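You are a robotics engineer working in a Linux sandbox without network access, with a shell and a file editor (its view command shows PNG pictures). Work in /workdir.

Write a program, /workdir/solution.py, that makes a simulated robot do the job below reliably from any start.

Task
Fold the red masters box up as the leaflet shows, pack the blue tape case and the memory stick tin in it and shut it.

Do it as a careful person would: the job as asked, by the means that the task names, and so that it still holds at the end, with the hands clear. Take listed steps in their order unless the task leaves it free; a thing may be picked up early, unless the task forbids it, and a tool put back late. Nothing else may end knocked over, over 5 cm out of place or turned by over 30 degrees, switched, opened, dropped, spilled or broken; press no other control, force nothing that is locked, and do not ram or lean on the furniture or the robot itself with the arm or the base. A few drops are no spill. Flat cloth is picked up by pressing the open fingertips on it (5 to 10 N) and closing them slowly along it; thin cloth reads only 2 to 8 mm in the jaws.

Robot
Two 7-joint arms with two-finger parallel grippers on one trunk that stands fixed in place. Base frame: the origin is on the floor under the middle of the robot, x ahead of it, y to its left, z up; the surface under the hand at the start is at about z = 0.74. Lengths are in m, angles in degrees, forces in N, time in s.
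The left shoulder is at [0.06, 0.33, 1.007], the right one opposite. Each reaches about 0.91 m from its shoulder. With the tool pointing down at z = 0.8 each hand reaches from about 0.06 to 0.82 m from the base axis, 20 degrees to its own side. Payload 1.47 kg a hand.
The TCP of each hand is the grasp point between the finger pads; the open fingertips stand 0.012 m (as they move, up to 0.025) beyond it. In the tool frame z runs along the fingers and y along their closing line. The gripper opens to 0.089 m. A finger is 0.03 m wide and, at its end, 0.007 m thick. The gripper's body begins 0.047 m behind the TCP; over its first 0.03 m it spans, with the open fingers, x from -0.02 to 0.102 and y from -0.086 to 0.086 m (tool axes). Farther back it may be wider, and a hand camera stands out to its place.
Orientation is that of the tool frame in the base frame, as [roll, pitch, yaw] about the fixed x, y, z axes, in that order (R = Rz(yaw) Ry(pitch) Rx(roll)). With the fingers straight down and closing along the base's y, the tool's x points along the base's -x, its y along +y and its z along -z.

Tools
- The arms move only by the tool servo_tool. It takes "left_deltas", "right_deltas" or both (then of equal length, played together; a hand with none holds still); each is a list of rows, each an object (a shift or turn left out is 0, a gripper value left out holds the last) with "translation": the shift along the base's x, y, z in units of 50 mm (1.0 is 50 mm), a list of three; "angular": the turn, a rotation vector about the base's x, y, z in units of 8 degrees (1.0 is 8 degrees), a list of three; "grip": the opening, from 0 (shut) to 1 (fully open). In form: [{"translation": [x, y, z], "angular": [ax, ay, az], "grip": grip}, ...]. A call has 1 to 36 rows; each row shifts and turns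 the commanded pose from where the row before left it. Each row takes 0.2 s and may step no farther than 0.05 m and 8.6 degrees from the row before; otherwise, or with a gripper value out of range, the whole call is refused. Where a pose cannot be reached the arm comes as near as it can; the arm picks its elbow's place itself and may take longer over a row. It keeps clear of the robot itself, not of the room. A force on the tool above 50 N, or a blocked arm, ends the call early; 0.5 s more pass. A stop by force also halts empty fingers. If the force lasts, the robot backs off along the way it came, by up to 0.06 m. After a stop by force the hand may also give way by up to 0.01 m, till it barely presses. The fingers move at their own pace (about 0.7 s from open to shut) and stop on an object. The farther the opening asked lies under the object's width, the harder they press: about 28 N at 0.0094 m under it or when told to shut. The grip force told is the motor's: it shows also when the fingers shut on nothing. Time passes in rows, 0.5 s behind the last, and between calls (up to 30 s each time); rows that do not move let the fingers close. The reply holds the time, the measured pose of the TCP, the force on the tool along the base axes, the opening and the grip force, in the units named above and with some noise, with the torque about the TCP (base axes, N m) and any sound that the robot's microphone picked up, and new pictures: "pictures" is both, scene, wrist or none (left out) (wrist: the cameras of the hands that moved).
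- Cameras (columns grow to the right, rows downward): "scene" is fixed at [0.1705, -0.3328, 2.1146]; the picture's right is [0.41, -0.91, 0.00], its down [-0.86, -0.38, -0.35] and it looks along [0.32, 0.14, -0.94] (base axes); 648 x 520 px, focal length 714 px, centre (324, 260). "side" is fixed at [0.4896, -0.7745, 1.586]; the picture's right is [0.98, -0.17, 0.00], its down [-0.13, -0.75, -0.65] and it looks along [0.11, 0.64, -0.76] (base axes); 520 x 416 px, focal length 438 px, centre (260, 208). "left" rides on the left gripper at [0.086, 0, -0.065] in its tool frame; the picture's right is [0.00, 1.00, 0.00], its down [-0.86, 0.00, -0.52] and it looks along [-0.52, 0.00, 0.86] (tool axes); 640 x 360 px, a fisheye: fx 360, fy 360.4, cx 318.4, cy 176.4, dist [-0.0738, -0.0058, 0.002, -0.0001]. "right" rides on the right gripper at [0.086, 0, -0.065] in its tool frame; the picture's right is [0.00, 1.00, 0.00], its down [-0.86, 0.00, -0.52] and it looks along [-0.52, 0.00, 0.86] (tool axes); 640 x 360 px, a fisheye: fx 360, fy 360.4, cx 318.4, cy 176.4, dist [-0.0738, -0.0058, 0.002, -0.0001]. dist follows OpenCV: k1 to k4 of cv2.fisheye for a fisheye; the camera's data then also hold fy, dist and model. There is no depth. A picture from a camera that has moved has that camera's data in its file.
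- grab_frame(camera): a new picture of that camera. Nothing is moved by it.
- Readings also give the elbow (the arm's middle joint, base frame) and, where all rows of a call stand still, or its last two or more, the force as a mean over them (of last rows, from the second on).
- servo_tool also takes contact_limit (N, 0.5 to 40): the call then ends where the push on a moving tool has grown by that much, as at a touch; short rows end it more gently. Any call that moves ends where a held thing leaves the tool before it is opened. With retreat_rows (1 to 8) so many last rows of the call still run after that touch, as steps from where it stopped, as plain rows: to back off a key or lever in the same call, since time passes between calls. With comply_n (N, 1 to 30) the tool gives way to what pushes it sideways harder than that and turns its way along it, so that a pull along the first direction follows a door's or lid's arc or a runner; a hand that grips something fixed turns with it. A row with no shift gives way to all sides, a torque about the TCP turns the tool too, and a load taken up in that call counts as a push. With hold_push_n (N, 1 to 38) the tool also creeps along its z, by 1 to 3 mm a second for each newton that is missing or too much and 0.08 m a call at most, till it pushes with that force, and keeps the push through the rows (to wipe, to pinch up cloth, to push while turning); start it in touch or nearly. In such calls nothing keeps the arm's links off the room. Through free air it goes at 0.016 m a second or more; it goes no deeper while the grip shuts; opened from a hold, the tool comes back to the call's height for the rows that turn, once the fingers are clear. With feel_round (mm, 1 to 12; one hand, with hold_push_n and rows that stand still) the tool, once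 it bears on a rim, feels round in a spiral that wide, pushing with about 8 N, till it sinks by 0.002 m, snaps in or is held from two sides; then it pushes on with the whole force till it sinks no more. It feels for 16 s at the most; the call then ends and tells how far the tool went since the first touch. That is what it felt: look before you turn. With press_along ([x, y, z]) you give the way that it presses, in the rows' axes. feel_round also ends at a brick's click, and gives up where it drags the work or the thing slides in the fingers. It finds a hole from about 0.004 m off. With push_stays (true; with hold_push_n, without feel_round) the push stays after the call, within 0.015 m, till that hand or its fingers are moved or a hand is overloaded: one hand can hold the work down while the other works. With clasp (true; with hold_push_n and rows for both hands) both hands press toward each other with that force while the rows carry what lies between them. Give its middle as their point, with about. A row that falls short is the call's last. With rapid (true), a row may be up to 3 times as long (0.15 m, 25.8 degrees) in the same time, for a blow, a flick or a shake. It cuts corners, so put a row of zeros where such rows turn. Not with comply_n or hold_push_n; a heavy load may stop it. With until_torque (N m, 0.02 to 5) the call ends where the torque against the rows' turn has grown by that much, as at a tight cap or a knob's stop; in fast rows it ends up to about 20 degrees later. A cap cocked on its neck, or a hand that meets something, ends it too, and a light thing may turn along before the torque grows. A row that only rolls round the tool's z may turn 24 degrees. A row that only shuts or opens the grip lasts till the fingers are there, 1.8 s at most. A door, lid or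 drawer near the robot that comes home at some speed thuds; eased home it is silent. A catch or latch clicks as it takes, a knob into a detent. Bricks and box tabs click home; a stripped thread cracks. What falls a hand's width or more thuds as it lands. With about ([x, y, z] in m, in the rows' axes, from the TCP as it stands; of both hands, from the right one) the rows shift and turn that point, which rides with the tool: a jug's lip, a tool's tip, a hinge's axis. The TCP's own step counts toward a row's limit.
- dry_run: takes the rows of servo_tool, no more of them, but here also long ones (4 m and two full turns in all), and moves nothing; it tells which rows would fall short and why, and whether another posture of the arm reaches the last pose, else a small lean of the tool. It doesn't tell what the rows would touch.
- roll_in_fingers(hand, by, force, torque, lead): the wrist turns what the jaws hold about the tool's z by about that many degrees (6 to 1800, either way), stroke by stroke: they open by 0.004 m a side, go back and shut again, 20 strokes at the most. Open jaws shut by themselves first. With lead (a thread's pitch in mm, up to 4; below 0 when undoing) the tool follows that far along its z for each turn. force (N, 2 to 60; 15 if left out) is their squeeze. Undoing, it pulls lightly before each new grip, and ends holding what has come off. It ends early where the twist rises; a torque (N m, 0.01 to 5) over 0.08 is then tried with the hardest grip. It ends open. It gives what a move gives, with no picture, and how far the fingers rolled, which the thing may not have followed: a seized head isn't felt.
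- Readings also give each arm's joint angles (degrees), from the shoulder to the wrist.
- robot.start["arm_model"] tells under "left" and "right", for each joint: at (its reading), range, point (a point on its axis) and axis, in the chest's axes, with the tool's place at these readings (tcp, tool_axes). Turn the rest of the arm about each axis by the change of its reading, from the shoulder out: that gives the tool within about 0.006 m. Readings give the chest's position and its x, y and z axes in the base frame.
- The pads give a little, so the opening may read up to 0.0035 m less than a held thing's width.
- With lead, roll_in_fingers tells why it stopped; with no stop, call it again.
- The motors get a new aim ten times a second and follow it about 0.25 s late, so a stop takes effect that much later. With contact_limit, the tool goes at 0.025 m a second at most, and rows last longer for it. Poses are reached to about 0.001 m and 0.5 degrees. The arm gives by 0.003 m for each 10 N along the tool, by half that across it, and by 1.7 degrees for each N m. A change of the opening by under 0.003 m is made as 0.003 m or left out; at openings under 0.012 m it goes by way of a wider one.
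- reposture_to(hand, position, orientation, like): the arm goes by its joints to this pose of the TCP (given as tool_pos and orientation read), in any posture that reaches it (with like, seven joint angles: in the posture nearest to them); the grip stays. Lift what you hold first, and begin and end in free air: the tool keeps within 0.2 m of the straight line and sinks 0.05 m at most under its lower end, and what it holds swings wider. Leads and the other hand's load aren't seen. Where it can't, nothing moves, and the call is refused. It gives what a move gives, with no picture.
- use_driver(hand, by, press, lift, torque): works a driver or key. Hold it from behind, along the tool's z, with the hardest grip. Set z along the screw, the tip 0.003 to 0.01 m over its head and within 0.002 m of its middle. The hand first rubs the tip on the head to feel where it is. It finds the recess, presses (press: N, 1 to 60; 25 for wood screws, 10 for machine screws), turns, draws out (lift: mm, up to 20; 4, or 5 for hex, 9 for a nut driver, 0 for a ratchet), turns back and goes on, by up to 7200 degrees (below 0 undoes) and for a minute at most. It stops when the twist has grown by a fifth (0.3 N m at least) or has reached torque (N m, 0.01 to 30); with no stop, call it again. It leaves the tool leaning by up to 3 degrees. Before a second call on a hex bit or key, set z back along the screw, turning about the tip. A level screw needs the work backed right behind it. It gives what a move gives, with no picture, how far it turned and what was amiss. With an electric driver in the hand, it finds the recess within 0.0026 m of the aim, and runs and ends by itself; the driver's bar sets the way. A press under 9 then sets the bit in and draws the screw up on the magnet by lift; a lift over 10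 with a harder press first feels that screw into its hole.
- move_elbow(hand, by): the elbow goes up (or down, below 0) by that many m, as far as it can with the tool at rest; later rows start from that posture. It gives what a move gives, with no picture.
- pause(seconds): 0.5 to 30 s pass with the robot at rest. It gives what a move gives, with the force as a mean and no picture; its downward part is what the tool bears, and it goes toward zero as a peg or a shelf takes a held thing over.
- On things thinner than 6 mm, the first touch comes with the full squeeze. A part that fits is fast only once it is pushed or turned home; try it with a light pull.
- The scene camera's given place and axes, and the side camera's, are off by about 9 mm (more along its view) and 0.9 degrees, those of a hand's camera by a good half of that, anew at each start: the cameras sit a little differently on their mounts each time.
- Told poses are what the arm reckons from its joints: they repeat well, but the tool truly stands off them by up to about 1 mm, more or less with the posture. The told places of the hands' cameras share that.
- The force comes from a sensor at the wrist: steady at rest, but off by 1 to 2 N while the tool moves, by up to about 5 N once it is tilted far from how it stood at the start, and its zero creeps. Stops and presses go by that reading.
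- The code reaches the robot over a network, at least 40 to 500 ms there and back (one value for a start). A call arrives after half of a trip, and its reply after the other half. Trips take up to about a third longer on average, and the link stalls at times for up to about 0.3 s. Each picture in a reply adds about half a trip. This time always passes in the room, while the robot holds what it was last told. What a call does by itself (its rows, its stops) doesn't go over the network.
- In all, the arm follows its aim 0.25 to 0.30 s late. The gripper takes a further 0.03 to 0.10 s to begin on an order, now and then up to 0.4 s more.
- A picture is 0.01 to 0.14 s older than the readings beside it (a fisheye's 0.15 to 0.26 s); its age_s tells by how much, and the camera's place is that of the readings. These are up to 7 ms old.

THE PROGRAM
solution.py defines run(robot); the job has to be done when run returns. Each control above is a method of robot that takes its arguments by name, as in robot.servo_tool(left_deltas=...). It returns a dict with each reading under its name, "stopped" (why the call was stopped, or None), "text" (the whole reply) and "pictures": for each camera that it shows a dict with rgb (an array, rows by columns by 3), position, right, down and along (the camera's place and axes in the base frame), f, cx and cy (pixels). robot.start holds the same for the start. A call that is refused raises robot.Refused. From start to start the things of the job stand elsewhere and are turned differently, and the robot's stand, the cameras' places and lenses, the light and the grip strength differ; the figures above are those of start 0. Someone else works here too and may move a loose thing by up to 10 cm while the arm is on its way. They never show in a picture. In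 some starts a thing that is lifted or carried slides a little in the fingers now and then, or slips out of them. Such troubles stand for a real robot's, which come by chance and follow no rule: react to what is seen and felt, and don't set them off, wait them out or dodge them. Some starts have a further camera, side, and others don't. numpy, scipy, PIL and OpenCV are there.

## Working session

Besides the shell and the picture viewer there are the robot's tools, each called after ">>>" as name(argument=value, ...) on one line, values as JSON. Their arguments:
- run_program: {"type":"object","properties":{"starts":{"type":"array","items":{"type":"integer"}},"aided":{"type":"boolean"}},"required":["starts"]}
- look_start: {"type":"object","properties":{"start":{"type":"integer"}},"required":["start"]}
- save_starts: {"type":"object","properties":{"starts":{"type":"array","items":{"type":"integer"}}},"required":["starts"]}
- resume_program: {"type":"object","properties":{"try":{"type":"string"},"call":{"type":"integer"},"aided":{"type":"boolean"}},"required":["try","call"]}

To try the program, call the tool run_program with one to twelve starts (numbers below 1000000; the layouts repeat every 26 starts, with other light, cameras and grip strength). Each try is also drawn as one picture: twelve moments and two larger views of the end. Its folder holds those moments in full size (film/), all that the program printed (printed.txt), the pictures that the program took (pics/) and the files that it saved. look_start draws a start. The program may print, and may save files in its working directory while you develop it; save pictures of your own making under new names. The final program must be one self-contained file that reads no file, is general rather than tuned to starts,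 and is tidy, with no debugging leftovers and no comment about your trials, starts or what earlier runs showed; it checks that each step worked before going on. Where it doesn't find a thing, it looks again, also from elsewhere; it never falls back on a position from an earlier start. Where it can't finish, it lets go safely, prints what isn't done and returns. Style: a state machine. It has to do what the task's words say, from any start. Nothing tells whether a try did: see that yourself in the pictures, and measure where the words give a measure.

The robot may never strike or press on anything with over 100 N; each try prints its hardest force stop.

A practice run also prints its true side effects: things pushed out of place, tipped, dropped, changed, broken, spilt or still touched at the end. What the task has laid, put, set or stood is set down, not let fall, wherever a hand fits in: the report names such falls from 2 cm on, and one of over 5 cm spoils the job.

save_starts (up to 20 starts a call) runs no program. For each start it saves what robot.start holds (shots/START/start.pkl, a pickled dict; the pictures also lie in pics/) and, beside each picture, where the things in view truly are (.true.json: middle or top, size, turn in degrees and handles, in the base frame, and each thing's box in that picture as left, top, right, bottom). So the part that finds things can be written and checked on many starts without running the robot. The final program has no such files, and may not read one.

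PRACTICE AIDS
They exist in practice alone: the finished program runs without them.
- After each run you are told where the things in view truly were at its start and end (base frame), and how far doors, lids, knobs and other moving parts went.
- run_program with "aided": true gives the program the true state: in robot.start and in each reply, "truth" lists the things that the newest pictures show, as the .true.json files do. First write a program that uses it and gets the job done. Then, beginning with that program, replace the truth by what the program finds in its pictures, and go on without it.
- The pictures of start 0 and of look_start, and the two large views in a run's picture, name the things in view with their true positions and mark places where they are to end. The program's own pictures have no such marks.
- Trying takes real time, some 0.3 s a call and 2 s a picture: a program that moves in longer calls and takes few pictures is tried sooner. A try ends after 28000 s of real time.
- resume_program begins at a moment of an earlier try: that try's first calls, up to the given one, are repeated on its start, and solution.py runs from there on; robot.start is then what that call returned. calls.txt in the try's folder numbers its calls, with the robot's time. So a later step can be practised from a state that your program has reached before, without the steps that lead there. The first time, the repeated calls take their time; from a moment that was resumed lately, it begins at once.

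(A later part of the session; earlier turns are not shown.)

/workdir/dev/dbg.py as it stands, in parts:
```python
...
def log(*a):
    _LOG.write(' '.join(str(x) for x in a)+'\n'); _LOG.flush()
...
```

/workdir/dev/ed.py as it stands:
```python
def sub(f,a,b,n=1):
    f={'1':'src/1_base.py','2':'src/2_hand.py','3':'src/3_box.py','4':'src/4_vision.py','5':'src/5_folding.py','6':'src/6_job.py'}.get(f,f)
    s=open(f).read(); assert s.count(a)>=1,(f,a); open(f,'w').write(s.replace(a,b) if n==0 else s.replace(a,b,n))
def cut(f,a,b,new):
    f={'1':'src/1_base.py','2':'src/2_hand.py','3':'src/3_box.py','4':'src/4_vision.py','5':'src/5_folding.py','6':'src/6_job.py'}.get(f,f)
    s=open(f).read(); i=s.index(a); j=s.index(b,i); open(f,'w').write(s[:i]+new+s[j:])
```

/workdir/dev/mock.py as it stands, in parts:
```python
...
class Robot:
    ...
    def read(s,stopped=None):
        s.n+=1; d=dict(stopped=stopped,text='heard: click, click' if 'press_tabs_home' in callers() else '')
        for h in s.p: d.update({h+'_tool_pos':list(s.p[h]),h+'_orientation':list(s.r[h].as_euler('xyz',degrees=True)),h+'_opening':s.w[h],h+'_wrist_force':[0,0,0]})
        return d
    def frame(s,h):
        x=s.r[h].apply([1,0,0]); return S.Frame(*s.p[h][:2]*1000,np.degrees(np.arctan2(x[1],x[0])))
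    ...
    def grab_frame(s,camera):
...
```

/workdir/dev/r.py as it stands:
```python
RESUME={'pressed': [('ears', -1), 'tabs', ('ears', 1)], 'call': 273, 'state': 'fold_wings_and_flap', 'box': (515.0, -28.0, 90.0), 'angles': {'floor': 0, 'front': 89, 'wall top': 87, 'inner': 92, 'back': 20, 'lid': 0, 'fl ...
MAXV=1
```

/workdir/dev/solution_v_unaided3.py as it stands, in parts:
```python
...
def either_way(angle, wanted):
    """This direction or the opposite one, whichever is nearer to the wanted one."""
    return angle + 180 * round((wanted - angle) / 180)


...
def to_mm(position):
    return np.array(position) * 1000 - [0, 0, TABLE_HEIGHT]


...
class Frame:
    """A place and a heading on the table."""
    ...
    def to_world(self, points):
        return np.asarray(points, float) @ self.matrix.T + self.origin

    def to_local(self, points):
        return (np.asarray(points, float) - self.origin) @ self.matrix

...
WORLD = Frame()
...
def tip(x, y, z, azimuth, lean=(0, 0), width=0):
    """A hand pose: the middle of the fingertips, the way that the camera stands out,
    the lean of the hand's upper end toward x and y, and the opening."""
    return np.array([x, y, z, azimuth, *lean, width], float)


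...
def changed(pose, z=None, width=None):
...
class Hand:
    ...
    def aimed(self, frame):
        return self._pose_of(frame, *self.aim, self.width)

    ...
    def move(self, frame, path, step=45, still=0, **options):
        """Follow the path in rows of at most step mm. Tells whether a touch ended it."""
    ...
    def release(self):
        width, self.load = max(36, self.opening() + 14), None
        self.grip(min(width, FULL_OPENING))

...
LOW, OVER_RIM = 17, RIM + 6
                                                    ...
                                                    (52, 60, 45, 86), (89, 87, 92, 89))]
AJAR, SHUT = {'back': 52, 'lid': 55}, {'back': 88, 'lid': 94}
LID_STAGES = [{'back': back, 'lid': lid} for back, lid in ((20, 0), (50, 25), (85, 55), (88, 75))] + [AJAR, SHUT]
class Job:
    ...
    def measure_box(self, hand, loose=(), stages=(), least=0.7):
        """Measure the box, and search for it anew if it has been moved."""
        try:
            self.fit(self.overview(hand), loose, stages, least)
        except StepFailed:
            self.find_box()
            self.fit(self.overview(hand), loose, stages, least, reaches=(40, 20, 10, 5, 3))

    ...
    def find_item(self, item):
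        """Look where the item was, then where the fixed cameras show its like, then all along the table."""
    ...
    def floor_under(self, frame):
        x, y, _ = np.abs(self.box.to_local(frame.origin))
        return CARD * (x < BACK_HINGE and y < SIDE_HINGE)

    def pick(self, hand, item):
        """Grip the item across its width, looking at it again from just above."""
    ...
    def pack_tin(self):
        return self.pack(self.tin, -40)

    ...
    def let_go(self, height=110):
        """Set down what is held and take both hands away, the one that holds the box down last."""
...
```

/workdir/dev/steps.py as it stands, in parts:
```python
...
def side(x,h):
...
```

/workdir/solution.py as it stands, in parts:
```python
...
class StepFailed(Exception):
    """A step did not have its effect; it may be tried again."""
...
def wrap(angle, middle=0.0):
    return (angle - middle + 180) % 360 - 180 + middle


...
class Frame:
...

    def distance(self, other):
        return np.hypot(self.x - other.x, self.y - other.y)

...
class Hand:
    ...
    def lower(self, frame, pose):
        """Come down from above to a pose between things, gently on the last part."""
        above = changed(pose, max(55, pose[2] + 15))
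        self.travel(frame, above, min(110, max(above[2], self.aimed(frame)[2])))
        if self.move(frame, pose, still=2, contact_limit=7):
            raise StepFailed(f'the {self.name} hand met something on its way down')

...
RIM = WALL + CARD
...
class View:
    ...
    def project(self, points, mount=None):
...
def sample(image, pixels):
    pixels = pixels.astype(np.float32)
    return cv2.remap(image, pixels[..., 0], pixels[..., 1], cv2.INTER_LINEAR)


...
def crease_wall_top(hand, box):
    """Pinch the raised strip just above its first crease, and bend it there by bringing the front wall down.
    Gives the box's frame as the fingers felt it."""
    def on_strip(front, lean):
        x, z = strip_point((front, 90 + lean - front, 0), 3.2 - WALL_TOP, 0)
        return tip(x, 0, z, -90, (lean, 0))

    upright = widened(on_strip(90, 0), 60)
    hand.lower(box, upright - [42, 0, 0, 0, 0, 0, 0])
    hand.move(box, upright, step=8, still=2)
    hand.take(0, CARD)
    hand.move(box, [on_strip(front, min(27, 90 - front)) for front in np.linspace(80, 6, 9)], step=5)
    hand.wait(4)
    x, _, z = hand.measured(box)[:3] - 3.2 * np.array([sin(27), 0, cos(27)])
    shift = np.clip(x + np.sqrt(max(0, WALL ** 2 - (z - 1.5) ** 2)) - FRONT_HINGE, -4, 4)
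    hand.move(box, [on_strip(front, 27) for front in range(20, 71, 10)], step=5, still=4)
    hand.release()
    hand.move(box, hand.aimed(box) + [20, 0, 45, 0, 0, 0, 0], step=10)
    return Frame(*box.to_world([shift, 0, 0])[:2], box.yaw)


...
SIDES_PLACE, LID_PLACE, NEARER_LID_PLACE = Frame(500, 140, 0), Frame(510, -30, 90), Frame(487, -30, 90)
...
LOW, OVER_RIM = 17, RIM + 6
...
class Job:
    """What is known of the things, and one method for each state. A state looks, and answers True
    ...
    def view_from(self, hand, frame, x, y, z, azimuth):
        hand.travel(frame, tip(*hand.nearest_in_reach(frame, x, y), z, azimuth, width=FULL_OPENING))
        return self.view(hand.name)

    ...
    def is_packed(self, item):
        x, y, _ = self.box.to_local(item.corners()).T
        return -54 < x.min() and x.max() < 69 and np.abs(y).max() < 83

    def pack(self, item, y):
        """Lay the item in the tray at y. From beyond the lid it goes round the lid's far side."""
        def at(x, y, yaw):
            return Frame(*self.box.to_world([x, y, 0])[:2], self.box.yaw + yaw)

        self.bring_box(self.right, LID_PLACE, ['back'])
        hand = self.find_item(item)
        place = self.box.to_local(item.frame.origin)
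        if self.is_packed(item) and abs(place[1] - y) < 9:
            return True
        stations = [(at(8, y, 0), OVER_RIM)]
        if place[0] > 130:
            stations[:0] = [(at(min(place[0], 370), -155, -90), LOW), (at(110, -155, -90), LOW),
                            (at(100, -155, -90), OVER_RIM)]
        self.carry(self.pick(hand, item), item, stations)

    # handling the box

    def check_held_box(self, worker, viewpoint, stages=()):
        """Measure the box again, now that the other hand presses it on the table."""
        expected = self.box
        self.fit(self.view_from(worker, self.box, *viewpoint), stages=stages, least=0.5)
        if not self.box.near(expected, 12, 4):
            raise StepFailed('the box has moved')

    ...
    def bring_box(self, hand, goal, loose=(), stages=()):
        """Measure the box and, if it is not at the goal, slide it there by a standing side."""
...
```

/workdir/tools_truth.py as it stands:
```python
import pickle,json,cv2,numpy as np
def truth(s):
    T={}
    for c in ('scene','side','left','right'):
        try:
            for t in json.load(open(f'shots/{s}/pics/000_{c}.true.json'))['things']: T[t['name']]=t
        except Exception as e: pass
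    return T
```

View /tmp/m.png

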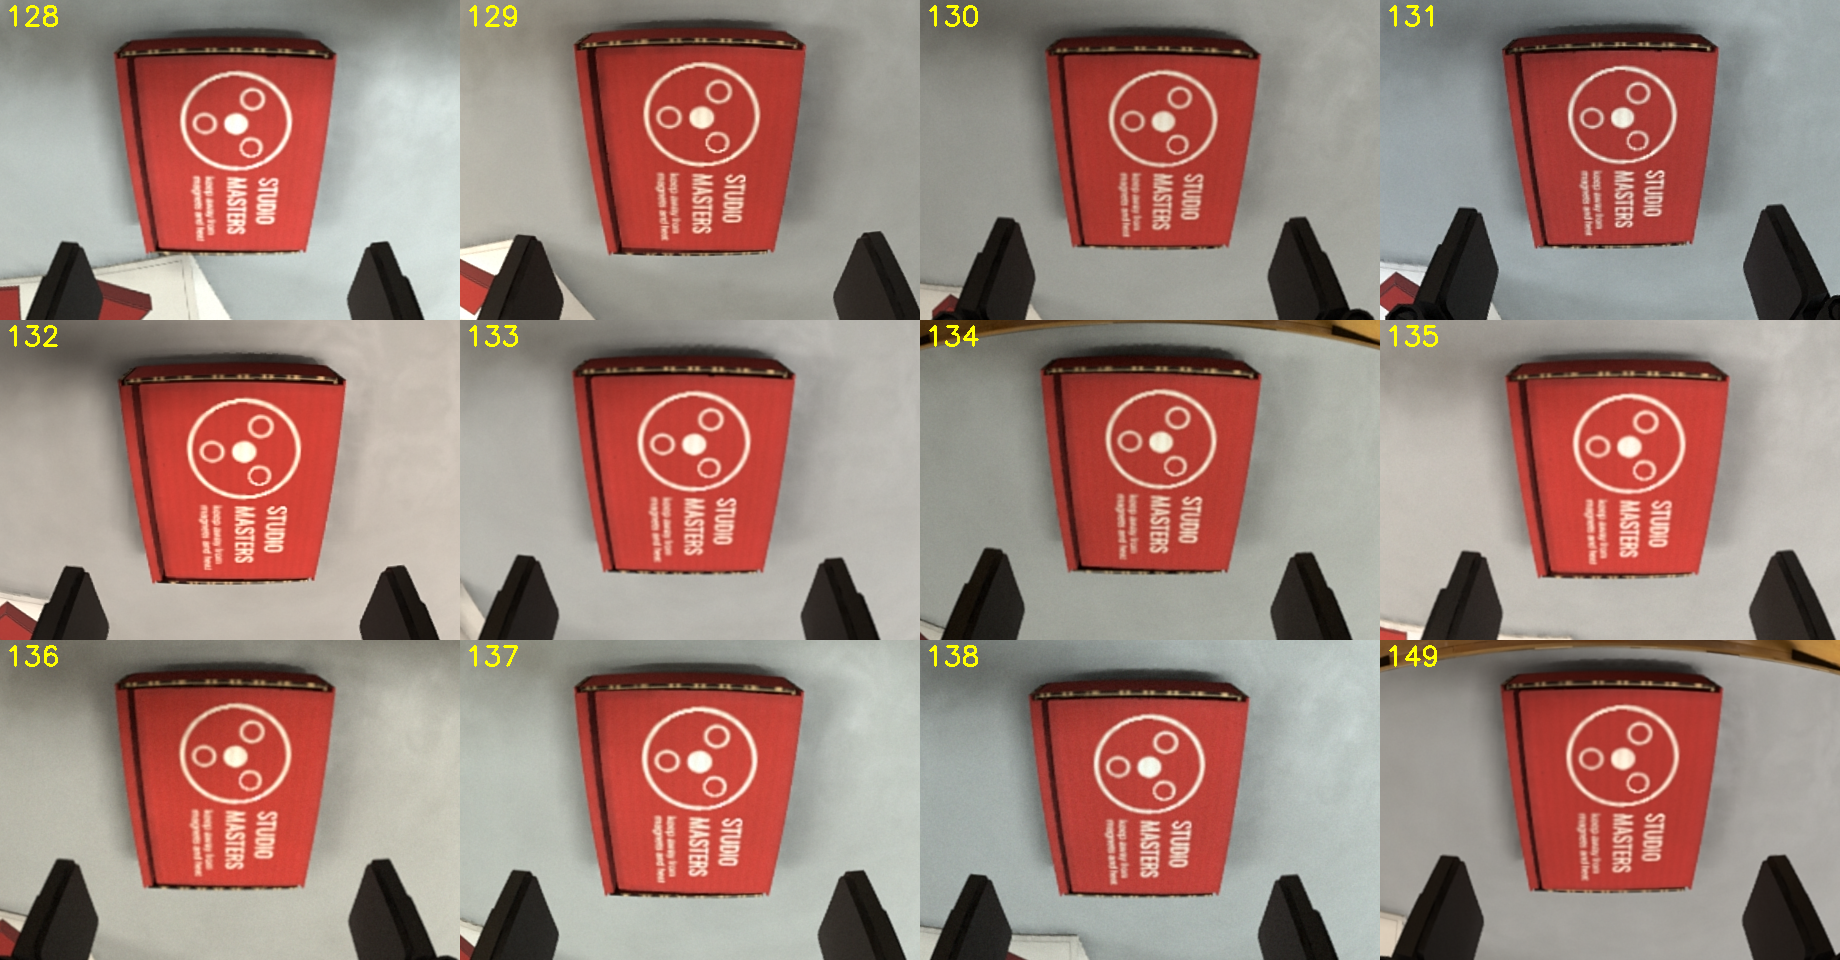

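View /tmp/m2.png

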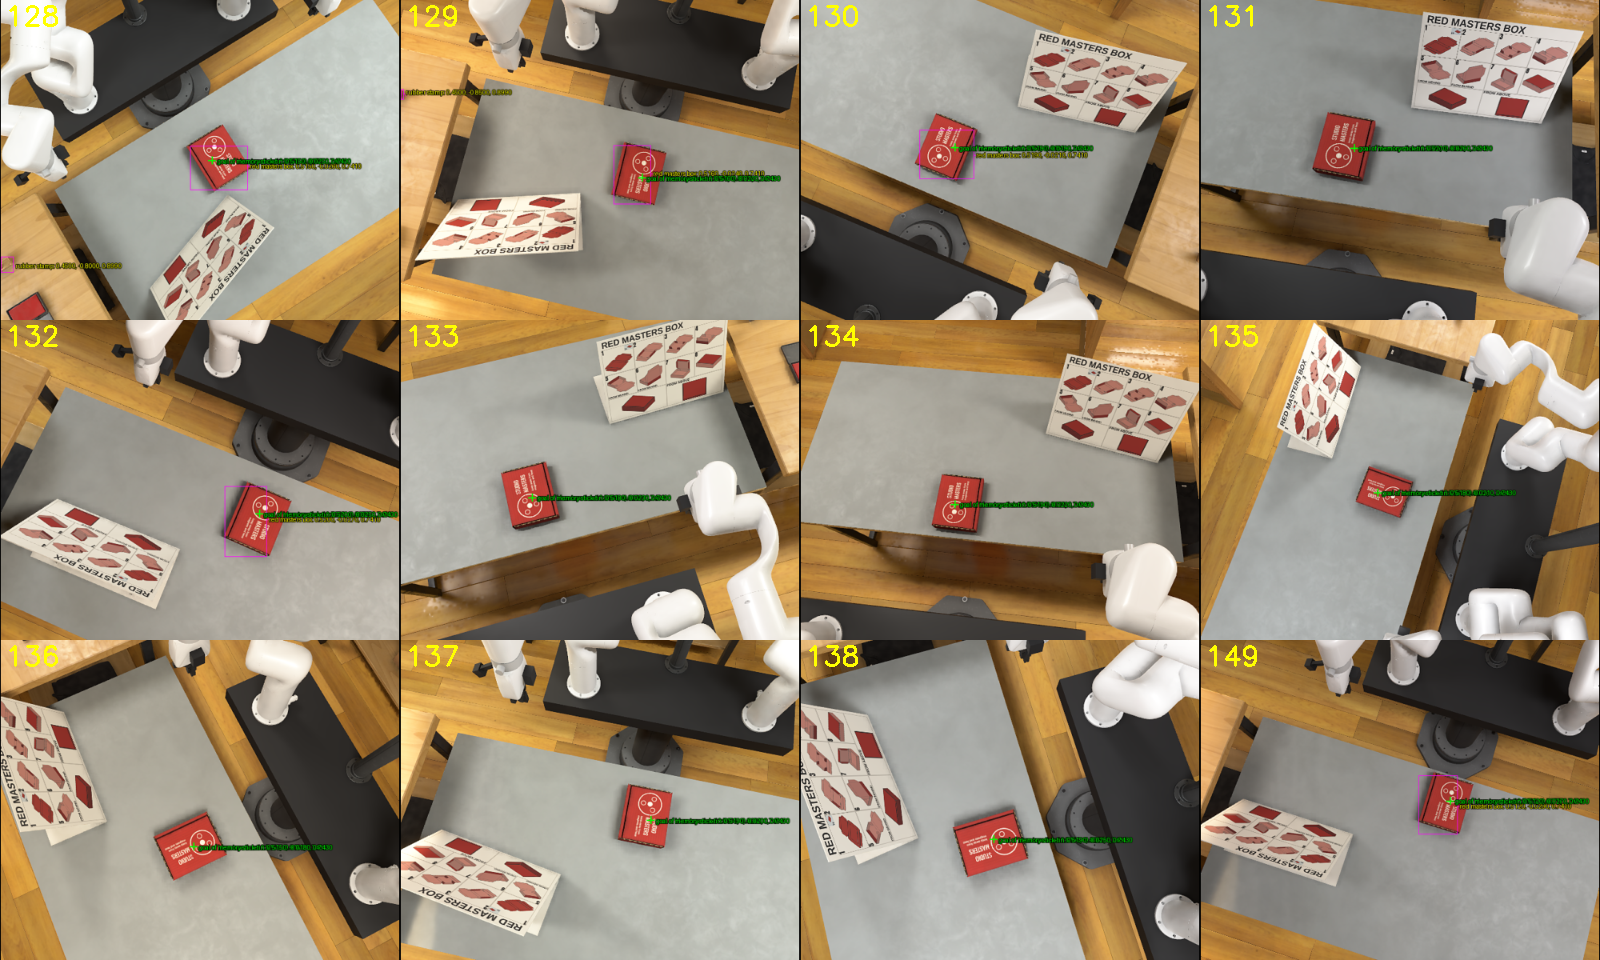

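```bash
cd /workdir
cat > dev/e41.py <<'E'
MAXV=8
DROPS=[(-92,-40,0),(-48,-40,0),(-68,-40,0),(-112,-40,0)]
def drop(job,item,x,y,yaw):
    job.measure_box(job.right,['back'])
    hand=job.pick(job.find_item(item),item)
    f=Frame(*job.box.to_world([x,y,0])[:2],job.box.yaw+yaw)
    start=hand.aimed(WORLD); ground=start[2]-job.floor_under(item.frame)
    hand.move(WORLD,changed(start,ground+OVER_RIM),step=12)
    hand.move(WORLD,tip(f.x,f.y,ground+OVER_RIM,either_way(f.yaw,50*hand.side),width=hand.width),step=25,still=2)
    hand.release(); item.frame=f; job.let_go(190); SPY.grab_frame(camera='scene')
    t=[t for n,t in SPY.T.items() if item.name in n][0]
    log('DROP',x,y,yaw,SPY.n,'->',job.box.to_local(to_mm(t['centre'])),'yaw',t['yaw'],'tilt',t['tilt'])
def exp(job):
    for d in DROPS:
        item=job.tin
        drop(job,item,*d)
        for v in range(3):
            try:
                if job.pack_tin(): log('PACKED'); break
            except StepFailed as e:
                log('>>',e); job.let_go(190)
        else:
            log('FAILED'); return
E
./R 098_start123 pack_tin; ./B dev/dbg.py dev/r.py dev/e41.py; tail -2 runs/098_start123/calls.txt; grep -n "RIM\b" src/3_box.py | head
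```

```text
098_start123 call 442 calls.txt has 502
501 1251.8 s servo_tool
502 1252.0 s grab_frame
9:RIM = WALL + CARD
```

>>> resume_program(try="098_start123", call=442, aided=true)

```text
start 123: the program ran to its end; ended at 1451 s after 146 calls; force stops 0; side effects: memory stick tin was let fall 2 cm into its place; picture: runs/100_start123/film.png
truly, at the start (base frame, m): red masters box middle [0.605, -0.052, 0.741], turned -54.0 degrees; blue tape case middle [0.561, 0.174, 0.748], turned -89.0 degrees; red masters box inside top [0.607, -0.051, 0.743], turned -54.0 degrees; memory stick tin middle [0.565, -0.369, 0.748], turned -83.0 degrees; red masters box inner wall middle [0.496, -0.132, 0.741], turned to 0.0 degrees (shut 90.0, open 0.0); red masters box left side middle [0.54, 0.037, 0.741], turned to 0.0 degrees (shut 90.0, open 0.0); red masters box wall top middle [0.514, -0.119, 0.741], turned to 0.0 degrees (shut 90.0, open 0.0); red masters box left front ear middle [0.466, -0.017, 0.741], turned to 0.0 degrees (shut 90.0, open 0.0); red masters box front wall middle [0.532, -0.106, 0.741], turned to -0.0 degrees (shut 90.0, open 0.0); red masters box left back ear middle [0.613, 0.09, 0.741], turned to 0.0 degrees (shut 90.0, open 0.0); red masters box right front ear middle [0.597, -0.195, 0.741], turned to 0.0 degrees (shut 90.0, open 0.0); red masters box left lid wing middle [0.69, 0.135, 0.741], turned to 0.0 degrees (shut 90.0, open 0.0); red masters box right side middle [0.671, -0.141, 0.741], turned to 0.0 degrees (shut 90.0, open 0.0); red masters box back wall middle [0.679, 0.002, 0.741], turned to 0.0 degrees (shut 90.0, open 0.0); red masters box lid middle [0.748, 0.052, 0.741], turned to 0.0 degrees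 (shut 90.0, open 0.0)
truly, at the end (base frame, m): red masters box middle [0.51, -0.032, 0.741], turned 0.0 degrees; blue tape case middle [0.666, 0.132, 0.748], turned 177.0 degrees; red masters box inside top [0.51, -0.03, 0.743], turned 0.0 degrees; memory stick tin middle [0.551, -0.07, 0.774], turned -90.0 degrees; red masters box lid flap middle [0.511, 0.201, 0.814], turned to 71.7 degrees (shut 90.0, open 0.0); red masters box left lid wing middle [0.424, 0.137, 0.791], turned to 90.7 degrees (shut 90.0, open 0.0); red masters box lid middle [0.51, 0.139, 0.777], turned to -0.0 degrees (shut 90.0, open 0.0)
truly, parts that move: red masters box inner wall turns from 90 (shut) to 0 (open) degrees: 0 at the start, 0 to 87.7 on the way, 87.7 at the end; red masters box left side turns from 90 (shut) to 0 (open) degrees: 0 at the start, 0 to 89.7 on the way, 89.7 at the end; red masters box wall top turns from 90 (shut) to 0 (open) degrees: 0 at the start, 0 to 91.2 on the way, 91.2 at the end; red masters box left front ear turns from 90 (shut) to 0 (open) degrees: 0 at the start, 0 to 0 on the way, 0 at the end; red masters box front wall turns from 90 (shut) to 0 (open) degrees: -0 at the start, -0 to 89.2 on the way, 89.2 at the end; red masters box left back ear turns from 90 (shut) to 0 (open) degrees: 0 at the start, 0 to 87.2 on the way, 87.2 at the end; red masters box right front ear turns from 90 (shut) to 0 (open) degrees: 0 at the start, 0 to 0 on the way, 0 at the end; red masters box left lid wing turns from 90 (shut) to 0 (open) degrees: 0 at the start, -1.4 to 156.6 on the way, 90.7 at the end
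```

```bash
cd /workdir; d=$(ls -d runs/* | tail -1); echo $d; cut -c1-170 $d/log.txt | grep -v "fit measure" | head -50
```

```text
runs/100_start123
LS=90 RS=89 LB=87 RB=85 FW=89 WT=91 IW=88 BW=20 LW=91 RW=95 FL=72
  item tin 449 565,-368,96 true [ 565. -369.    8.] -83 tilt 0
DROP -92 -40 0 460 -> [-105.7  -40.9   31. ] yaw -90.0 tilt 30
[pack_tin] call 460 t=1153
  item tin 464 553,-113,87 true [ 550. -137.   31.] -90 tilt 30
[pack_tin1] call 475 t=1182
  item tin 479 550,-22,90 true [550. -24.  11.] -90 tilt 0
PACKED
  item tin 483 550,-22,90 true [550. -24.  11.] -90 tilt 0
DROP -48 -40 0 494 -> [-39.5 -41.1  34. ] yaw -90.0 tilt 31
[pack_tin2] call 494 t=1215
>> the tin is not to be seen
[pack_tin3] call 525 t=1293
>> the tin is not to be seen
[pack_tin4] call 556 t=1371
>> the tin is not to be seen
FAILED
END LS=90 RS=89 LB=87 RB=85 FW=89 WT=91 IW=88 BW=20 LID=-0 LW=91 RW=95 FL=72
calls 588 t 1450.5
```

```bash
cd /workdir; grep -n -i "red" src/4_vision.py | head -20; sed -n '/def from_above/,/^$/p' src/4_vision.py; sed -n '/^def stray_red/,/^$/p' src/4_vision.py; sed -n 1,14p src/3_box.py
```

```text
13:        red, green, blue = cv2.split(self.rgb)
14:        self.redness = np.minimum(red - green, red - 2 * green + blue)
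15:        self.red = cv2.GaussianBlur(self.redness, (0, 0), 0.8) > 0.2 * (red + green) + 4
46:    mask = np.zeros(view.red.shape, np.uint8)
53:    """Pair points of the box's expected outline with the red edge found within reach mm of them.
75:    redness, colour = sample(view.redness, lines), sample(view.rgb, lines)
76:    inner, outer = redness[:, :-6], redness[:, 6:]
80:    crossing = card & ground & (redness[:, 3:-3] >= half) & (redness[:, 4:-2] < half)
84:    high, low = redness[hit, at + 3], redness[hit, at + 4]
94:    mounts to the red outline. Gives the frame, the angles, and the points that fit: number and share."""
129:    """How far an ear is folded in, or None. Seen from above, its cut edge is a brown line on the red card."""
133:    image = cv2.GaussianBlur(view.redness / (view.rgb[..., 0] + 10), (0, 0), 0.7)
137:        redness = sample(image, view.project(frame.to_world(lines))).mean(axis=1)
138:        return np.max(np.minimum(redness[:-12], redness[12:]) - redness[6:-6])
144:def stray_red(view, frame, angles):
145:    """The share of the box's red patch in a view that lies well outside its expected outline."""
147:    labels = cv2.connectedComponents(view.red.astype(np.uint8))[1]
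148:    patch = np.isin(labels, labels[view.red & (mask > 0)])
153:    """A rough place for the box, at one of these yaws, from its red patch in a view of the whole table, or None."""
156:    red = sample(view.red.astype(np.float32), view.project(points)) > 0.5
    def from_above(self, frame, half_x, half_y, z, scale):
        """The plane at height z round a frame, with x along the columns and y along the rows, and its points."""
        x, y = np.meshgrid(np.arange(-half_x, half_x + scale / 2, scale), np.arange(-half_y, half_y + scale / 2, scale))
        points = frame.to_world(np.dstack([x, y, np.full_like(x, z)]))
        return sample(self.rgb, self.project(points)), points

def stray_red(view, frame, angles):
    """The share of the box's red patch in a view that lies well outside its expected outline."""
    mask = box_mask(view, view.project(frame.to_world(BOX.folded(angles)[0])))
    labels = cv2.connectedComponents(view.red.astype(np.uint8))[1]
    patch = np.isin(labels, labels[view.red & (mask > 0)])
    return 1 - np.sum(patch & (cv2.dilate(mask, np.ones((15, 15))) > 0)) / max(1, np.sum(patch))


# ---------------------------------------------------------------- the box

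CARD = 3.0
FRONT_HINGE, BACK_HINGE, SIDE_HINGE, EAR_HINGE = -71.5, 71.5, 91.5, 68.0
WALL, WALL_TOP, INNER_WALL = 38.1, 6.8, 35.0
LID_HINGE, FLAP_HINGE, WING_HINGE = 109.6, 242.5, 87.0
WING, FLAP = 29.5, 31.0
RIM = WALL + CARD


def mirrored(half):
    return half + [(x, -y) for x, y in reversed(half)]
```

```bash
cd /workdir; python3 - <<'E'
import sys; sys.path.insert(0,'dev')
from ed import *
sub('1',"""    def distance(self, other):
""","""    def at(self, x, y, yaw=0.0):
        \"\"\"The frame that has this place and heading in this one.\"\"\"
        return Frame(*self.to_world([x, y, 0])[:2], self.yaw + yaw)

    def distance(self, other):
""")
cut('6',"    def pack(self, item, y):","    # handling the box",'''    def clear_rim(self, item, goal):
        """An item that was lost on its way to the goal may lean on the tray's wall, from inside or from
        outside. Push its raised end off the rim."""
        way = Frame(goal.x, goal.y, np.degrees(np.arctan2(item.frame.y - goal.y, item.frame.x - goal.x)))
        wall = next(far for far in range(250) if not self.floor_under(way.at(far, 0)))
        if not 10 < item.frame.distance(goal) < wall + 60:
            return
        self.let_go()
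        hand = self.hands[1 if way.at(wall, 0).y > 0 else -1]
        azimuth = 90 * hand.side - way.yaw
        view = self.view_from(hand, way, wall - 40, 0, 150, azimuth)
        inside = view.project(way.to_world([(wall - 40, y, 25) for y in range(-20, 21, 5)]))
        outward = 1 if sample(view.red.astype(np.float32), inside).mean() > 0.7 else -1
        hand.lower(way, tip(wall - 60 * outward, 0, RIM + 3, azimuth))
        hand.move(way, tip(wall + 15 * outward, 0, RIM + 3, azimuth), step=4, contact_limit=5)

    def pack(self, item, y):
        """Lay the item in the tray at y. From beyond the lid it goes round the lid's far side."""
        self.bring_box(self.right, LID_PLACE, ['back'])
        at = self.box.at
        try:
            hand = self.find_item(item)
            place = self.box.to_local(item.frame.origin)
            if self.is_packed(item) and abs(place[1] - y) < 9:
                return True
            stations = [(at(8, y), OVER_RIM)]
            if place[0] > 130:
                stations[:0] = [(at(min(place[0], 370), -155, -90), LOW), (at(110, -155, -90), LOW),
                                (at(100, -155, -90), OVER_RIM)]
            self.carry(self.pick(hand, item), item, stations)
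        except StepFailed:
            self.clear_rim(item, at(8, y))
            raise

''')
sub('5',"return Frame(*box.to_world([shift, 0, 0])[:2], box.yaw)","return box.at(shift, 0)")
E
cat > dev/e41.py <<'E'
MAXV=99
CASES=[('tin',56),('tin',76),('tin',118),('tape',175),('tape',142),('tape',118),('tape',100)]
DROP=[]; _carry=Job.carry
def where(job,item,tag):
    SPY.grab_frame(camera='scene'); t=[t for n,t in SPY.T.items() if item.name in n][0]
    log(tag,item.name,SPY.n,'->',job.box.to_local(to_mm(t['centre'])),'yaw',round(wrap(t['yaw']-job.box.yaw)),'tilt',t['tilt'])
def carry(job,hand,item,stations):
    if not DROP: return _carry(job,hand,item,stations)
    d=DROP.pop(); goal=stations[-1][0]; a=stations[-2][0] if len(stations)>1 else item.frame
    y0,y1=either_way(a.yaw,50*hand.side),either_way(goal.yaw,50*hand.side)
    def on(d):
        t=1-d/a.distance(goal); return Frame(a.x+t*(goal.x-a.x),a.y+t*(goal.y-a.y),y0+t*(y1-y0))
    hand.set_down=lambda:None
    _carry(job,hand,item,stations[:-1]+[(on(d),OVER_RIM)]); del hand.set_down
    hand.release(); item.frame=on(d-20); job.let_go(190); where(job,item,f'DROP {d}')
    raise StepFailed('dropped')
Job.carry=carry
_cr=Job.clear_rim
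def clear_rim(job,item,goal):
    n=SPY.n; _cr(job,item,goal)
    if SPY.n>n: job.let_go(190); where(job,item,'  swept')
Job.clear_rim=clear_rim
def exp(job):
    for name,d in CASES:
        item=getattr(job,name); job.measure_box(job.right,['back']); hand=job.find_item(item); at=job.box.at
        if job.floor_under(item.frame):
            _carry(job,job.pick(hand,item),item,[(at(-230,-40),OVER_RIM)] if name=='tin' else [(at(100,-155,-90),OVER_RIM),(at(160,-155,-90),OVER_RIM)])
        DROP.append(d)
        for v in range(6):
            try:
                if getattr(job,'pack_'+name)(): log('PACKED'); break
            except StepFailed as e:
                log('>>',e); job.let_go(190)
        else:
            log('FAILED'); return
E
python3 - <<'E'
s=open('/workdir/dev/e41.py').read()
s=s.replace("CASES=[('tin',56),('tin',76),('tin',118),('tape',175),('tape',142),('tape',118),('tape',100)]","CASES=[('tape',170),('tape',142),('tape',118),('tape',100),('tin',56),('tin',76),('tin',118)]")
open('/workdir/dev/e41.py','w').write(s)
E
./B; awk 'length>120' solution.py; python3 dev/mock.py 12 slip | tail -3; ./B dev/dbg.py dev/r.py dev/e41.py
```

```text
survey 0; tape_away 22; tape_away 34; _tin_away 36; _tin_away 50; irst_side 52; irst_side 77; ight_side 84; ight_side 118; left_side 125; ight_ears 125; ight_ears 153; left_ears 162; left_ears 189; old_front 198; old_front 248; old_front 264; back_wall 270; back_wall 280; _and_flap 282; _and_flap 349; pack_tape 353; pack_tape: the left hand does not hold its load
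pack_tape 369; pack_tape 387; pack_tin 393; pack_tin 406; shut_lid 410; shut_lid 429; The box is folded, packed and shut.
{'box': (510, -29, 90), 'tape': (476, -20, 91), 'tin': (552, -21, -269)}
```

>>> resume_program(try="098_start123", call=442, aided=true)

```text
start 123: the program ran to its end; ended at 1290 s after 85 calls; force stops 0; side effects: none; picture: runs/101_start123/film.png
truly, at the start (base frame, m): red masters box middle [0.605, -0.052, 0.741], turned -54.0 degrees; blue tape case middle [0.561, 0.174, 0.748], turned -89.0 degrees; red masters box inside top [0.607, -0.051, 0.743], turned -54.0 degrees; memory stick tin middle [0.565, -0.369, 0.748], turned -83.0 degrees; red masters box inner wall middle [0.496, -0.132, 0.741], turned to 0.0 degrees (shut 90.0, open 0.0); red masters box left side middle [0.54, 0.037, 0.741], turned to 0.0 degrees (shut 90.0, open 0.0); red masters box wall top middle [0.514, -0.119, 0.741], turned to 0.0 degrees (shut 90.0, open 0.0); red masters box left front ear middle [0.466, -0.017, 0.741], turned to 0.0 degrees (shut 90.0, open 0.0); red masters box front wall middle [0.532, -0.106, 0.741], turned to -0.0 degrees (shut 90.0, open 0.0); red masters box left back ear middle [0.613, 0.09, 0.741], turned to 0.0 degrees (shut 90.0, open 0.0); red masters box right front ear middle [0.597, -0.195, 0.741], turned to 0.0 degrees (shut 90.0, open 0.0); red masters box left lid wing middle [0.69, 0.135, 0.741], turned to 0.0 degrees (shut 90.0, open 0.0); red masters box right side middle [0.671, -0.141, 0.741], turned to 0.0 degrees (shut 90.0, open 0.0); red masters box back wall middle [0.679, 0.002, 0.741], turned to 0.0 degrees (shut 90.0, open 0.0); red masters box lid middle [0.748, 0.052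, 0.741], turned to 0.0 degrees (shut 90.0, open 0.0)
truly, at the end (base frame, m): red masters box middle [0.51, -0.029, 0.764], turned 0.0 degrees; blue tape case middle [0.64, 0.058, 0.75], turned -167.0 degrees; red masters box inside top [0.51, -0.027, 0.764], turned 0.0 degrees; memory stick tin middle [0.565, -0.369, 0.748], turned -83.0 degrees; red masters box lid flap middle [0.511, 0.215, 0.756], turned to 71.7 degrees (shut 90.0, open 0.0); red masters box left lid wing middle [0.424, 0.147, 0.756], turned to 90.7 degrees (shut 90.0, open 0.0); red masters box lid middle [0.511, 0.144, 0.742], turned to -0.3 degrees (shut 90.0, open 0.0)
truly, parts that move: red masters box inner wall turns from 90 (shut) to 0 (open) degrees: 0 at the start, 0 to 87.7 on the way, 87.7 at the end; red masters box left side turns from 90 (shut) to 0 (open) degrees: 0 at the start, 0 to 89.7 on the way, 89.7 at the end; red masters box wall top turns from 90 (shut) to 0 (open) degrees: 0 at the start, 0 to 91.2 on the way, 91.2 at the end; red masters box left front ear turns from 90 (shut) to 0 (open) degrees: 0 at the start, 0 to 89.5 on the way, 89.5 at the end; red masters box front wall turns from 90 (shut) to 0 (open) degrees: -0 at the start, -0 to 89.2 on the way, 89.2 at the end; red masters box left back ear turns from 90 (shut) to 0 (open) degrees: 0 at the start, 0 to 87.2 on the way, 87.2 at the end; red masters box right front ear turns from 90 (shut) to 0 (open) degrees: 0 at the start, 0 to 89.5 on the way, 89.5 at the end; red masters box left lid wing turns from 90 (shut) to 0 (open) degrees: 0 at the start, 0 to 90.7 on the way, 90.7 at the end
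```

```bash
cd /workdir; d=$(ls -d runs/* | tail -1); echo $d; cut -c1-150 $d/log.txt | grep -v -E "fit measure|^\[pack" | head -70
```

```text
runs/101_start123
LS=90 RS=89 LF=90 LB=87 RB=85 FW=89 WT=91 IW=88 BW=20 LW=91 RW=95
  item tape case 454 664,131,176 true [666. 132.   8.] 177 tilt 0
  item tape case 462 667,131,176 true [666. 132.   8.] 177 tilt 0
DROP 170 tape case 473 -> [  89.2 -124.9   27. ] yaw 102 tilt 31
  swept tape case 481 -> [  90.2 -128.9   10. ] yaw 104 tilt 2
>> dropped
  fit find_box 486 err [-2.9 36. ] -6.2 94 0.25 | 
>> the box does not look as expected
  fit find_box 495 err [-19.4  37.7] -6.6 67 0.19 | 
>> the box does not look as expected
  fit find_box 504 err [-7.3 36.4] -6.3 70 0.19 | 
>> the box does not look as expected
  fit find_box 513 err [-24.7  38.4] -7.1 79 0.22 | 
>> the box does not look as expected
  fit find_box 522 err [ 3.9 33.3] -2.1 112 0.29 | 
>> the box does not look as expected
FAILED
END LS=90 RS=89 LF=90 RF=90 LB=87 RB=85 FW=89 WT=91 IW=88 BW=18 LID=-0 LW=91 RW=95 FL=72
calls 527 t 1289.6
```

```bash
cd /workdir; python3 - <<'E'
import sys; sys.path.insert(0,'dev')
from ed import *
sub('6',"""        self.bring_box(self.right, LID_PLACE, ['back'])
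        at = self.box.at
""","""        self.bring_box(self.right, LID_PLACE, ['back'], [FLOOR_STAGES])
        at = self.box.at
""")
sub('6',"""AJAR, SHUT =""","""FLOOR_STAGES = [{'floor': 0}, {'floor': 18}]  # a thing that falls on the back wall tips the tray up
AJAR, SHUT =""")
E
./B dev/dbg.py dev/r.py dev/e41.py
```

```text
(no output)
```

>>> resume_program(try="098_start123", call=442, aided=true)

```text
start 123: the program ran to its end; ended at 1275 s after 74 calls; force stops 0; side effects: mb tape is still touched; picture: runs/102_start123/film.png
truly, at the start (base frame, m): red masters box middle [0.605, -0.052, 0.741], turned -54.0 degrees; blue tape case middle [0.561, 0.174, 0.748], turned -89.0 degrees; red masters box inside top [0.607, -0.051, 0.743], turned -54.0 degrees; memory stick tin middle [0.565, -0.369, 0.748], turned -83.0 degrees; red masters box inner wall middle [0.496, -0.132, 0.741], turned to 0.0 degrees (shut 90.0, open 0.0); red masters box left side middle [0.54, 0.037, 0.741], turned to 0.0 degrees (shut 90.0, open 0.0); red masters box wall top middle [0.514, -0.119, 0.741], turned to 0.0 degrees (shut 90.0, open 0.0); red masters box left front ear middle [0.466, -0.017, 0.741], turned to 0.0 degrees (shut 90.0, open 0.0); red masters box front wall middle [0.532, -0.106, 0.741], turned to -0.0 degrees (shut 90.0, open 0.0); red masters box left back ear middle [0.613, 0.09, 0.741], turned to 0.0 degrees (shut 90.0, open 0.0); red masters box right front ear middle [0.597, -0.195, 0.741], turned to 0.0 degrees (shut 90.0, open 0.0); red masters box left lid wing middle [0.69, 0.135, 0.741], turned to 0.0 degrees (shut 90.0, open 0.0); red masters box right side middle [0.671, -0.141, 0.741], turned to 0.0 degrees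 (shut 90.0, open 0.0); red masters box back wall middle [0.679, 0.002, 0.741], turned to 0.0 degrees (shut 90.0, open 0.0); red masters box lid middle [0.748, 0.052, 0.741], turned to 0.0 degrees (shut 90.0, open 0.0)
truly, at the end (base frame, m): red masters box middle [0.509, -0.033, 0.741], turned 0.0 degrees; blue tape case middle [0.668, 0.068, 0.794], turned -1.0 degrees; red masters box inside top [0.509, -0.031, 0.743], turned 0.0 degrees; memory stick tin middle [0.565, -0.369, 0.748], turned -83.0 degrees; red masters box right lid wing middle [0.596, 0.135, 0.79], turned to 95.0 degrees (shut 90.0, open 0.0); red masters box right back ear middle [0.58, 0.037, 0.761], turned to 84.7 degrees (shut 90.0, open 0.0); red masters box right side middle [0.601, -0.033, 0.761], turned to 89.2 degrees (shut 90.0, open 0.0); red masters box back wall middle [0.51, 0.057, 0.748], turned to 19.3 degrees (shut 90.0, open 0.0); red masters box lid middle [0.51, 0.138, 0.776], turned to 0.1 degrees (shut 90.0, open 0.0); red masters box lid flap middle [0.511, 0.2, 0.813], turned to 71.7 degrees (shut 90.0, open 0.0); red masters box wall top middle [0.509, -0.101, 0.779], turned to 91.2 degrees (shut 90.0, open 0.0); red masters box left back ear middle [0.44, 0.037, 0.76], turned to 87.2 degrees (shut 90.0, open 0.0); red masters box inner wall middle [0.509, -0.097, 0.761], turned to 87.7 degrees (shut 90.0, open 0.0); red masters box front wall middle [0.509, -0.104, 0.761], turned to 89.2 degrees (shut 90.0, open 0.0); red masters box left lid wing middle [0.423, 0.136, 0.79], turned to 90.7 degrees (shut 90.0, open 0.0); red masters box left side middle [0.418, -0.032, 0.761], turned to 89.7 degrees (shut 90.0, open 0.0)
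truly, parts that move: red masters box inner wall turns from 90 (shut) to 0 (open) degrees: 0 at the start, 0 to 87.7 on the way, 87.7 at the end; red masters box left side turns from 90 (shut) to 0 (open) degrees: 0 at the start, 0 to 89.7 on the way, 89.7 at the end; red masters box wall top turns from 90 (shut) to 0 (open) degrees: 0 at the start, 0 to 91.2 on the way, 91.2 at the end; red masters box left front ear turns from 90 (shut) to 0 (open) degrees: 0 at the start, 0 to 89.5 on the way, 89.5 at the end; red masters box front wall turns from 90 (shut) to 0 (open) degrees: -0 at the start, -0 to 89.2 on the way, 89.2 at the end; red masters box left back ear turns from 90 (shut) to 0 (open) degrees: 0 at the start, 0 to 87.2 on the way, 87.2 at the end; red masters box right front ear turns from 90 (shut) to 0 (open) degrees: 0 at the start, 0 to 89.5 on the way, 89.5 at the end; red masters box left lid wing turns from 90 (shut) to 0 (open) degrees: 0 at the start, 0 to 90.7 on the way, 90.7 at the end
```

```bash
cd /workdir; d=$(ls -d runs/* | tail -1); echo $d; cut -c1-130 $d/log.txt | grep -v -E "fit measure|^\[pack|dropped" | head -70
```

```text
runs/102_start123
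LS=90 RS=89 LF=90 LB=87 RB=85 FW=89 WT=91 IW=88 BW=20 LW=91 RW=95
  item tape case 454 664,131,176 true [666. 132.   8.] 177 tilt 0
  item tape case 462 663,132,176 true [666. 132.   8.] 177 tilt 0
DROP 170 tape case 475 -> [  71.9 -129.2   27. ] yaw 103 tilt 30
  swept tape case 483 -> [  60.  -139.3    8. ] yaw 115 tilt 0
  item tape case 489 652,28,24 true [650.  28.   8.] -156 tilt 0
  item tape case 504 475,-19,89 true [474. -21.  11.] -91 tilt 0
PACKED
  item tape case 508 475,-19,89 true [474. -21.  11.] -91 tilt 0
   ! 515 right hand out of reach, approached as far as the arm can: row 13 (row 13: the arm is stretched; short by 0.019 m and 0.0
Traceback (most recent call last):
  File "solution.py", line 1489, in run
    job=Job(SPY); SPY.grab_frame(camera='scene'); log(SPY.changes()); exp(job)
                                                                      ~~~^^^^^
  File "solution.py", line 1526, in exp
    _carry(job,job.pick(hand,item),item,[(at(-230,-40),OVER_RIM)] if name=='tin' else [(at(100,-155,-90),OVER_RIM),(at(160,-155,-9
    ~~~~~~^^^^^^^^^^^^^^^^^^^^^^^^^^^^^^^^^^^^^^^^^^^^^^^^^^^^^^^^^^^^^^^^^^^^^^^^^^^^^^^^^^^^^^^^^^^^^^^^^^^^^^^^^^^^^^^^^^^^^^^^
  File "solution.py", line 1089, in carry
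    hand.move(WORLD, path, step=25)
    ~~~~~~~~~^^^^^^^^^^^^^^^^^^^^^^
  File "solution.py", line 1415, in _tmove
    r=_move(self,frame,path,**kw); c=_caller()
  File "solution.py", line 186, in move
    return self._follow([(*self._tool_at(frame, p), p[6]) for p in poses + [last] * still], **options)
           ~~~~~~~~~~~~^^^^^^^^^^^^^^^^^^^^^^^^^^^^^^^^^^^^^^^^^^^^^^^^^^^^^^^^^^^^^^^^^^^^^^^^^^^^^^^
  File "solution.py", line 213, in _follow
    raise StepFailed(f'the {self.name} arm {stopped or "cannot reach"}')
<run_path>.StepFailed: the right arm cannot reach

END LS=90 RS=89 LF=90 RF=90 LB=87 RB=85 FW=89 WT=91 IW=88 BW=19 LID=0 LW=91 RW=95 FL=72
calls 516 t 1274.5
```

```bash
cd /workdir; python3 - <<'E'
s=open('/workdir/dev/e41.py').read()
s=s.replace("hand=job.find_item(item); at=job.box.at","job.find_item(item); job.let_go(); hand=job.left if name=='tape' else job.right; at=job.box.at")
s=s.replace("[('tape',170),","[")
s=s.replace("('tin',118)]","('tin',118),('tape',180)]")
open('/workdir/dev/e41.py','w').write(s)
E
head -3 dev/e41.py; ./B dev/dbg.py dev/r.py dev/e41.py
```

```text
MAXV=99
CASES=[('tape',142),('tape',118),('tape',100),('tin',56),('tin',76),('tin',118),('tape',180)]
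DROP=[]; _carry=Job.carry
```

>>> resume_program(try="098_start123", call=442, aided=true)

```text
start 123: the program ran to its end; ended at 1998 s after 412 calls; force stops 0; side effects: none; picture: runs/103_start123/film.png
truly, at the start (base frame, m): red masters box middle [0.605, -0.052, 0.741], turned -54.0 degrees; blue tape case middle [0.561, 0.174, 0.748], turned -89.0 degrees; red masters box inside top [0.607, -0.051, 0.743], turned -54.0 degrees; memory stick tin middle [0.565, -0.369, 0.748], turned -83.0 degrees; red masters box inner wall middle [0.496, -0.132, 0.741], turned to 0.0 degrees (shut 90.0, open 0.0); red masters box left side middle [0.54, 0.037, 0.741], turned to 0.0 degrees (shut 90.0, open 0.0); red masters box wall top middle [0.514, -0.119, 0.741], turned to 0.0 degrees (shut 90.0, open 0.0); red masters box left front ear middle [0.466, -0.017, 0.741], turned to 0.0 degrees (shut 90.0, open 0.0); red masters box front wall middle [0.532, -0.106, 0.741], turned to -0.0 degrees (shut 90.0, open 0.0); red masters box left back ear middle [0.613, 0.09, 0.741], turned to 0.0 degrees (shut 90.0, open 0.0); red masters box right front ear middle [0.597, -0.195, 0.741], turned to 0.0 degrees (shut 90.0, open 0.0); red masters box left lid wing middle [0.69, 0.135, 0.741], turned to 0.0 degrees (shut 90.0, open 0.0); red masters box right side middle [0.671, -0.141, 0.741], turned to 0.0 degrees (shut 90.0, open 0.0); red masters box back wall middle [0.679, 0.002, 0.741], turned to 0.0 degrees (shut 90.0, open 0.0); red masters box lid middle [0.748, 0.052, 0.741], turned to 0.0 degrees (shut 90.0, open 0.0)
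truly, at the end (base frame, m): red masters box middle [0.511, -0.033, 0.741], turned 0.0 degrees; blue tape case middle [0.476, -0.022, 0.751], turned -91.0 degrees; red masters box inside top [0.511, -0.031, 0.743], turned 0.0 degrees; memory stick tin middle [0.551, -0.025, 0.751], turned -90.0 degrees; red masters box wall top middle [0.511, -0.101, 0.779], turned to 91.2 degrees (shut 90.0, open 0.0); red masters box left side middle [0.419, -0.033, 0.761], turned to 89.7 degrees (shut 90.0, open 0.0); red masters box inner wall middle [0.511, -0.097, 0.761], turned to 87.7 degrees (shut 90.0, open 0.0); red masters box front wall middle [0.511, -0.104, 0.761], turned to 89.2 degrees (shut 90.0, open 0.0); red masters box left back ear middle [0.441, 0.037, 0.76], turned to 87.2 degrees (shut 90.0, open 0.0); red masters box back wall middle [0.511, 0.057, 0.748], turned to 18.3 degrees (shut 90.0, open 0.0); red masters box right side middle [0.603, -0.032, 0.761], turned to 89.2 degrees (shut 90.0, open 0.0); red masters box right back ear middle [0.581, 0.04, 0.761], turned to 77.7 degrees (shut 90.0, open 0.0); red masters box left lid wing middle [0.424, 0.136, 0.788], turned to 90.7 degrees (shut 90.0, open 0.0); red masters box lid middle [0.51, 0.138, 0.774], turned to -0.2 degrees (shut 90.0, open 0.0); red masters box right lid wing middle [0.596, 0.137, 0.788], turned to 95.0 degrees (shut 90.0, open 0.0); red masters box lid flap middle [0.51, 0.202, 0.809], turned to 71.7 degrees (shut 90.0, open 0.0)
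truly, parts that move: red masters box inner wall turns from 90 (shut) to 0 (open) degrees: 0 at the start, 0 to 87.7 on the way, 87.7 at the end; red masters box left side turns from 90 (shut) to 0 (open) degrees: 0 at the start, 0 to 89.7 on the way, 89.7 at the end; red masters box wall top turns from 90 (shut) to 0 (open) degrees: 0 at the start, 0 to 91.2 on the way, 91.2 at the end; red masters box left front ear turns from 90 (shut) to 0 (open) degrees: 0 at the start, 0 to 89.5 on the way, 89.5 at the end; red masters box front wall turns from 90 (shut) to 0 (open) degrees: -0 at the start, -0 to 89.2 on the way, 89.2 at the end; red masters box left back ear turns from 90 (shut) to 0 (open) degrees: 0 at the start, 0 to 87.2 on the way, 87.2 at the end; red masters box right front ear turns from 90 (shut) to 0 (open) degrees: 0 at the start, 0 to 89.5 on the way, 89.5 at the end; red masters box left lid wing turns from 90 (shut) to 0 (open) degrees: 0 at the start, 0 to 90.7 on the way, 90.7 at the end
```

```bash
cd /workdir; d=$(ls -d runs/* | tail -1); echo $d; cut -c1-130 $d/log.txt | grep -v -E "fit measure|^\[pack|dropped|^  item" | head -70
```

```text
runs/103_start123
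LS=90 RS=89 LF=90 LB=87 RB=85 FW=89 WT=91 IW=88 BW=20 LW=91 RW=95
DROP 142 tape case 475 -> [ 80.7 -98.4  37. ] yaw 101 tilt 44
  swept tape case 483 -> [  93.  -129.2   10. ] yaw 106 tilt 2
PACKED
DROP 118 tape case 540 -> [ 52.4 -52.5  32. ] yaw 132 tilt 35
  swept tape case 548 -> [ 31.2 -24.6  13. ] yaw 144 tilt 3
PACKED
DROP 100 tape case 603 -> [ 49.8 -47.7  30. ] yaw 141 tilt 31
  swept tape case 611 -> [ 28.7 -26.8  12. ] yaw 149 tilt 2
PACKED
DROP 56 tin 653 -> [-44.8 -41.9  36. ] yaw -180 tilt 34
  swept tin 661 -> [-16.8 -42.7  11. ] yaw -180 tilt 0
PACKED
DROP 76 tin 708 -> [-69.5 -40.1  49. ] yaw -180 tilt 0
  swept tin 716 -> [-16.5 -39.8  11. ] yaw -180 tilt 0
PACKED
DROP 118 tin 763 -> [-107.5  -40.1   31. ] yaw -180 tilt 30
  swept tin 771 -> [-125.5  -40.1    8. ] yaw 179 tilt 0
PACKED
DROP 180 tape case 824 -> [  94.7 -139.3    8. ] yaw 82 tilt 0
  swept tape case 832 -> [  94.7 -139.3    8. ] yaw 82 tilt 0
PACKED
END LS=90 RS=89 LF=90 RF=90 LB=87 RB=78 FW=89 WT=91 IW=88 BW=18 LID=-0 LW=91 RW=95 FL=72
calls 854 t 1995.8
```

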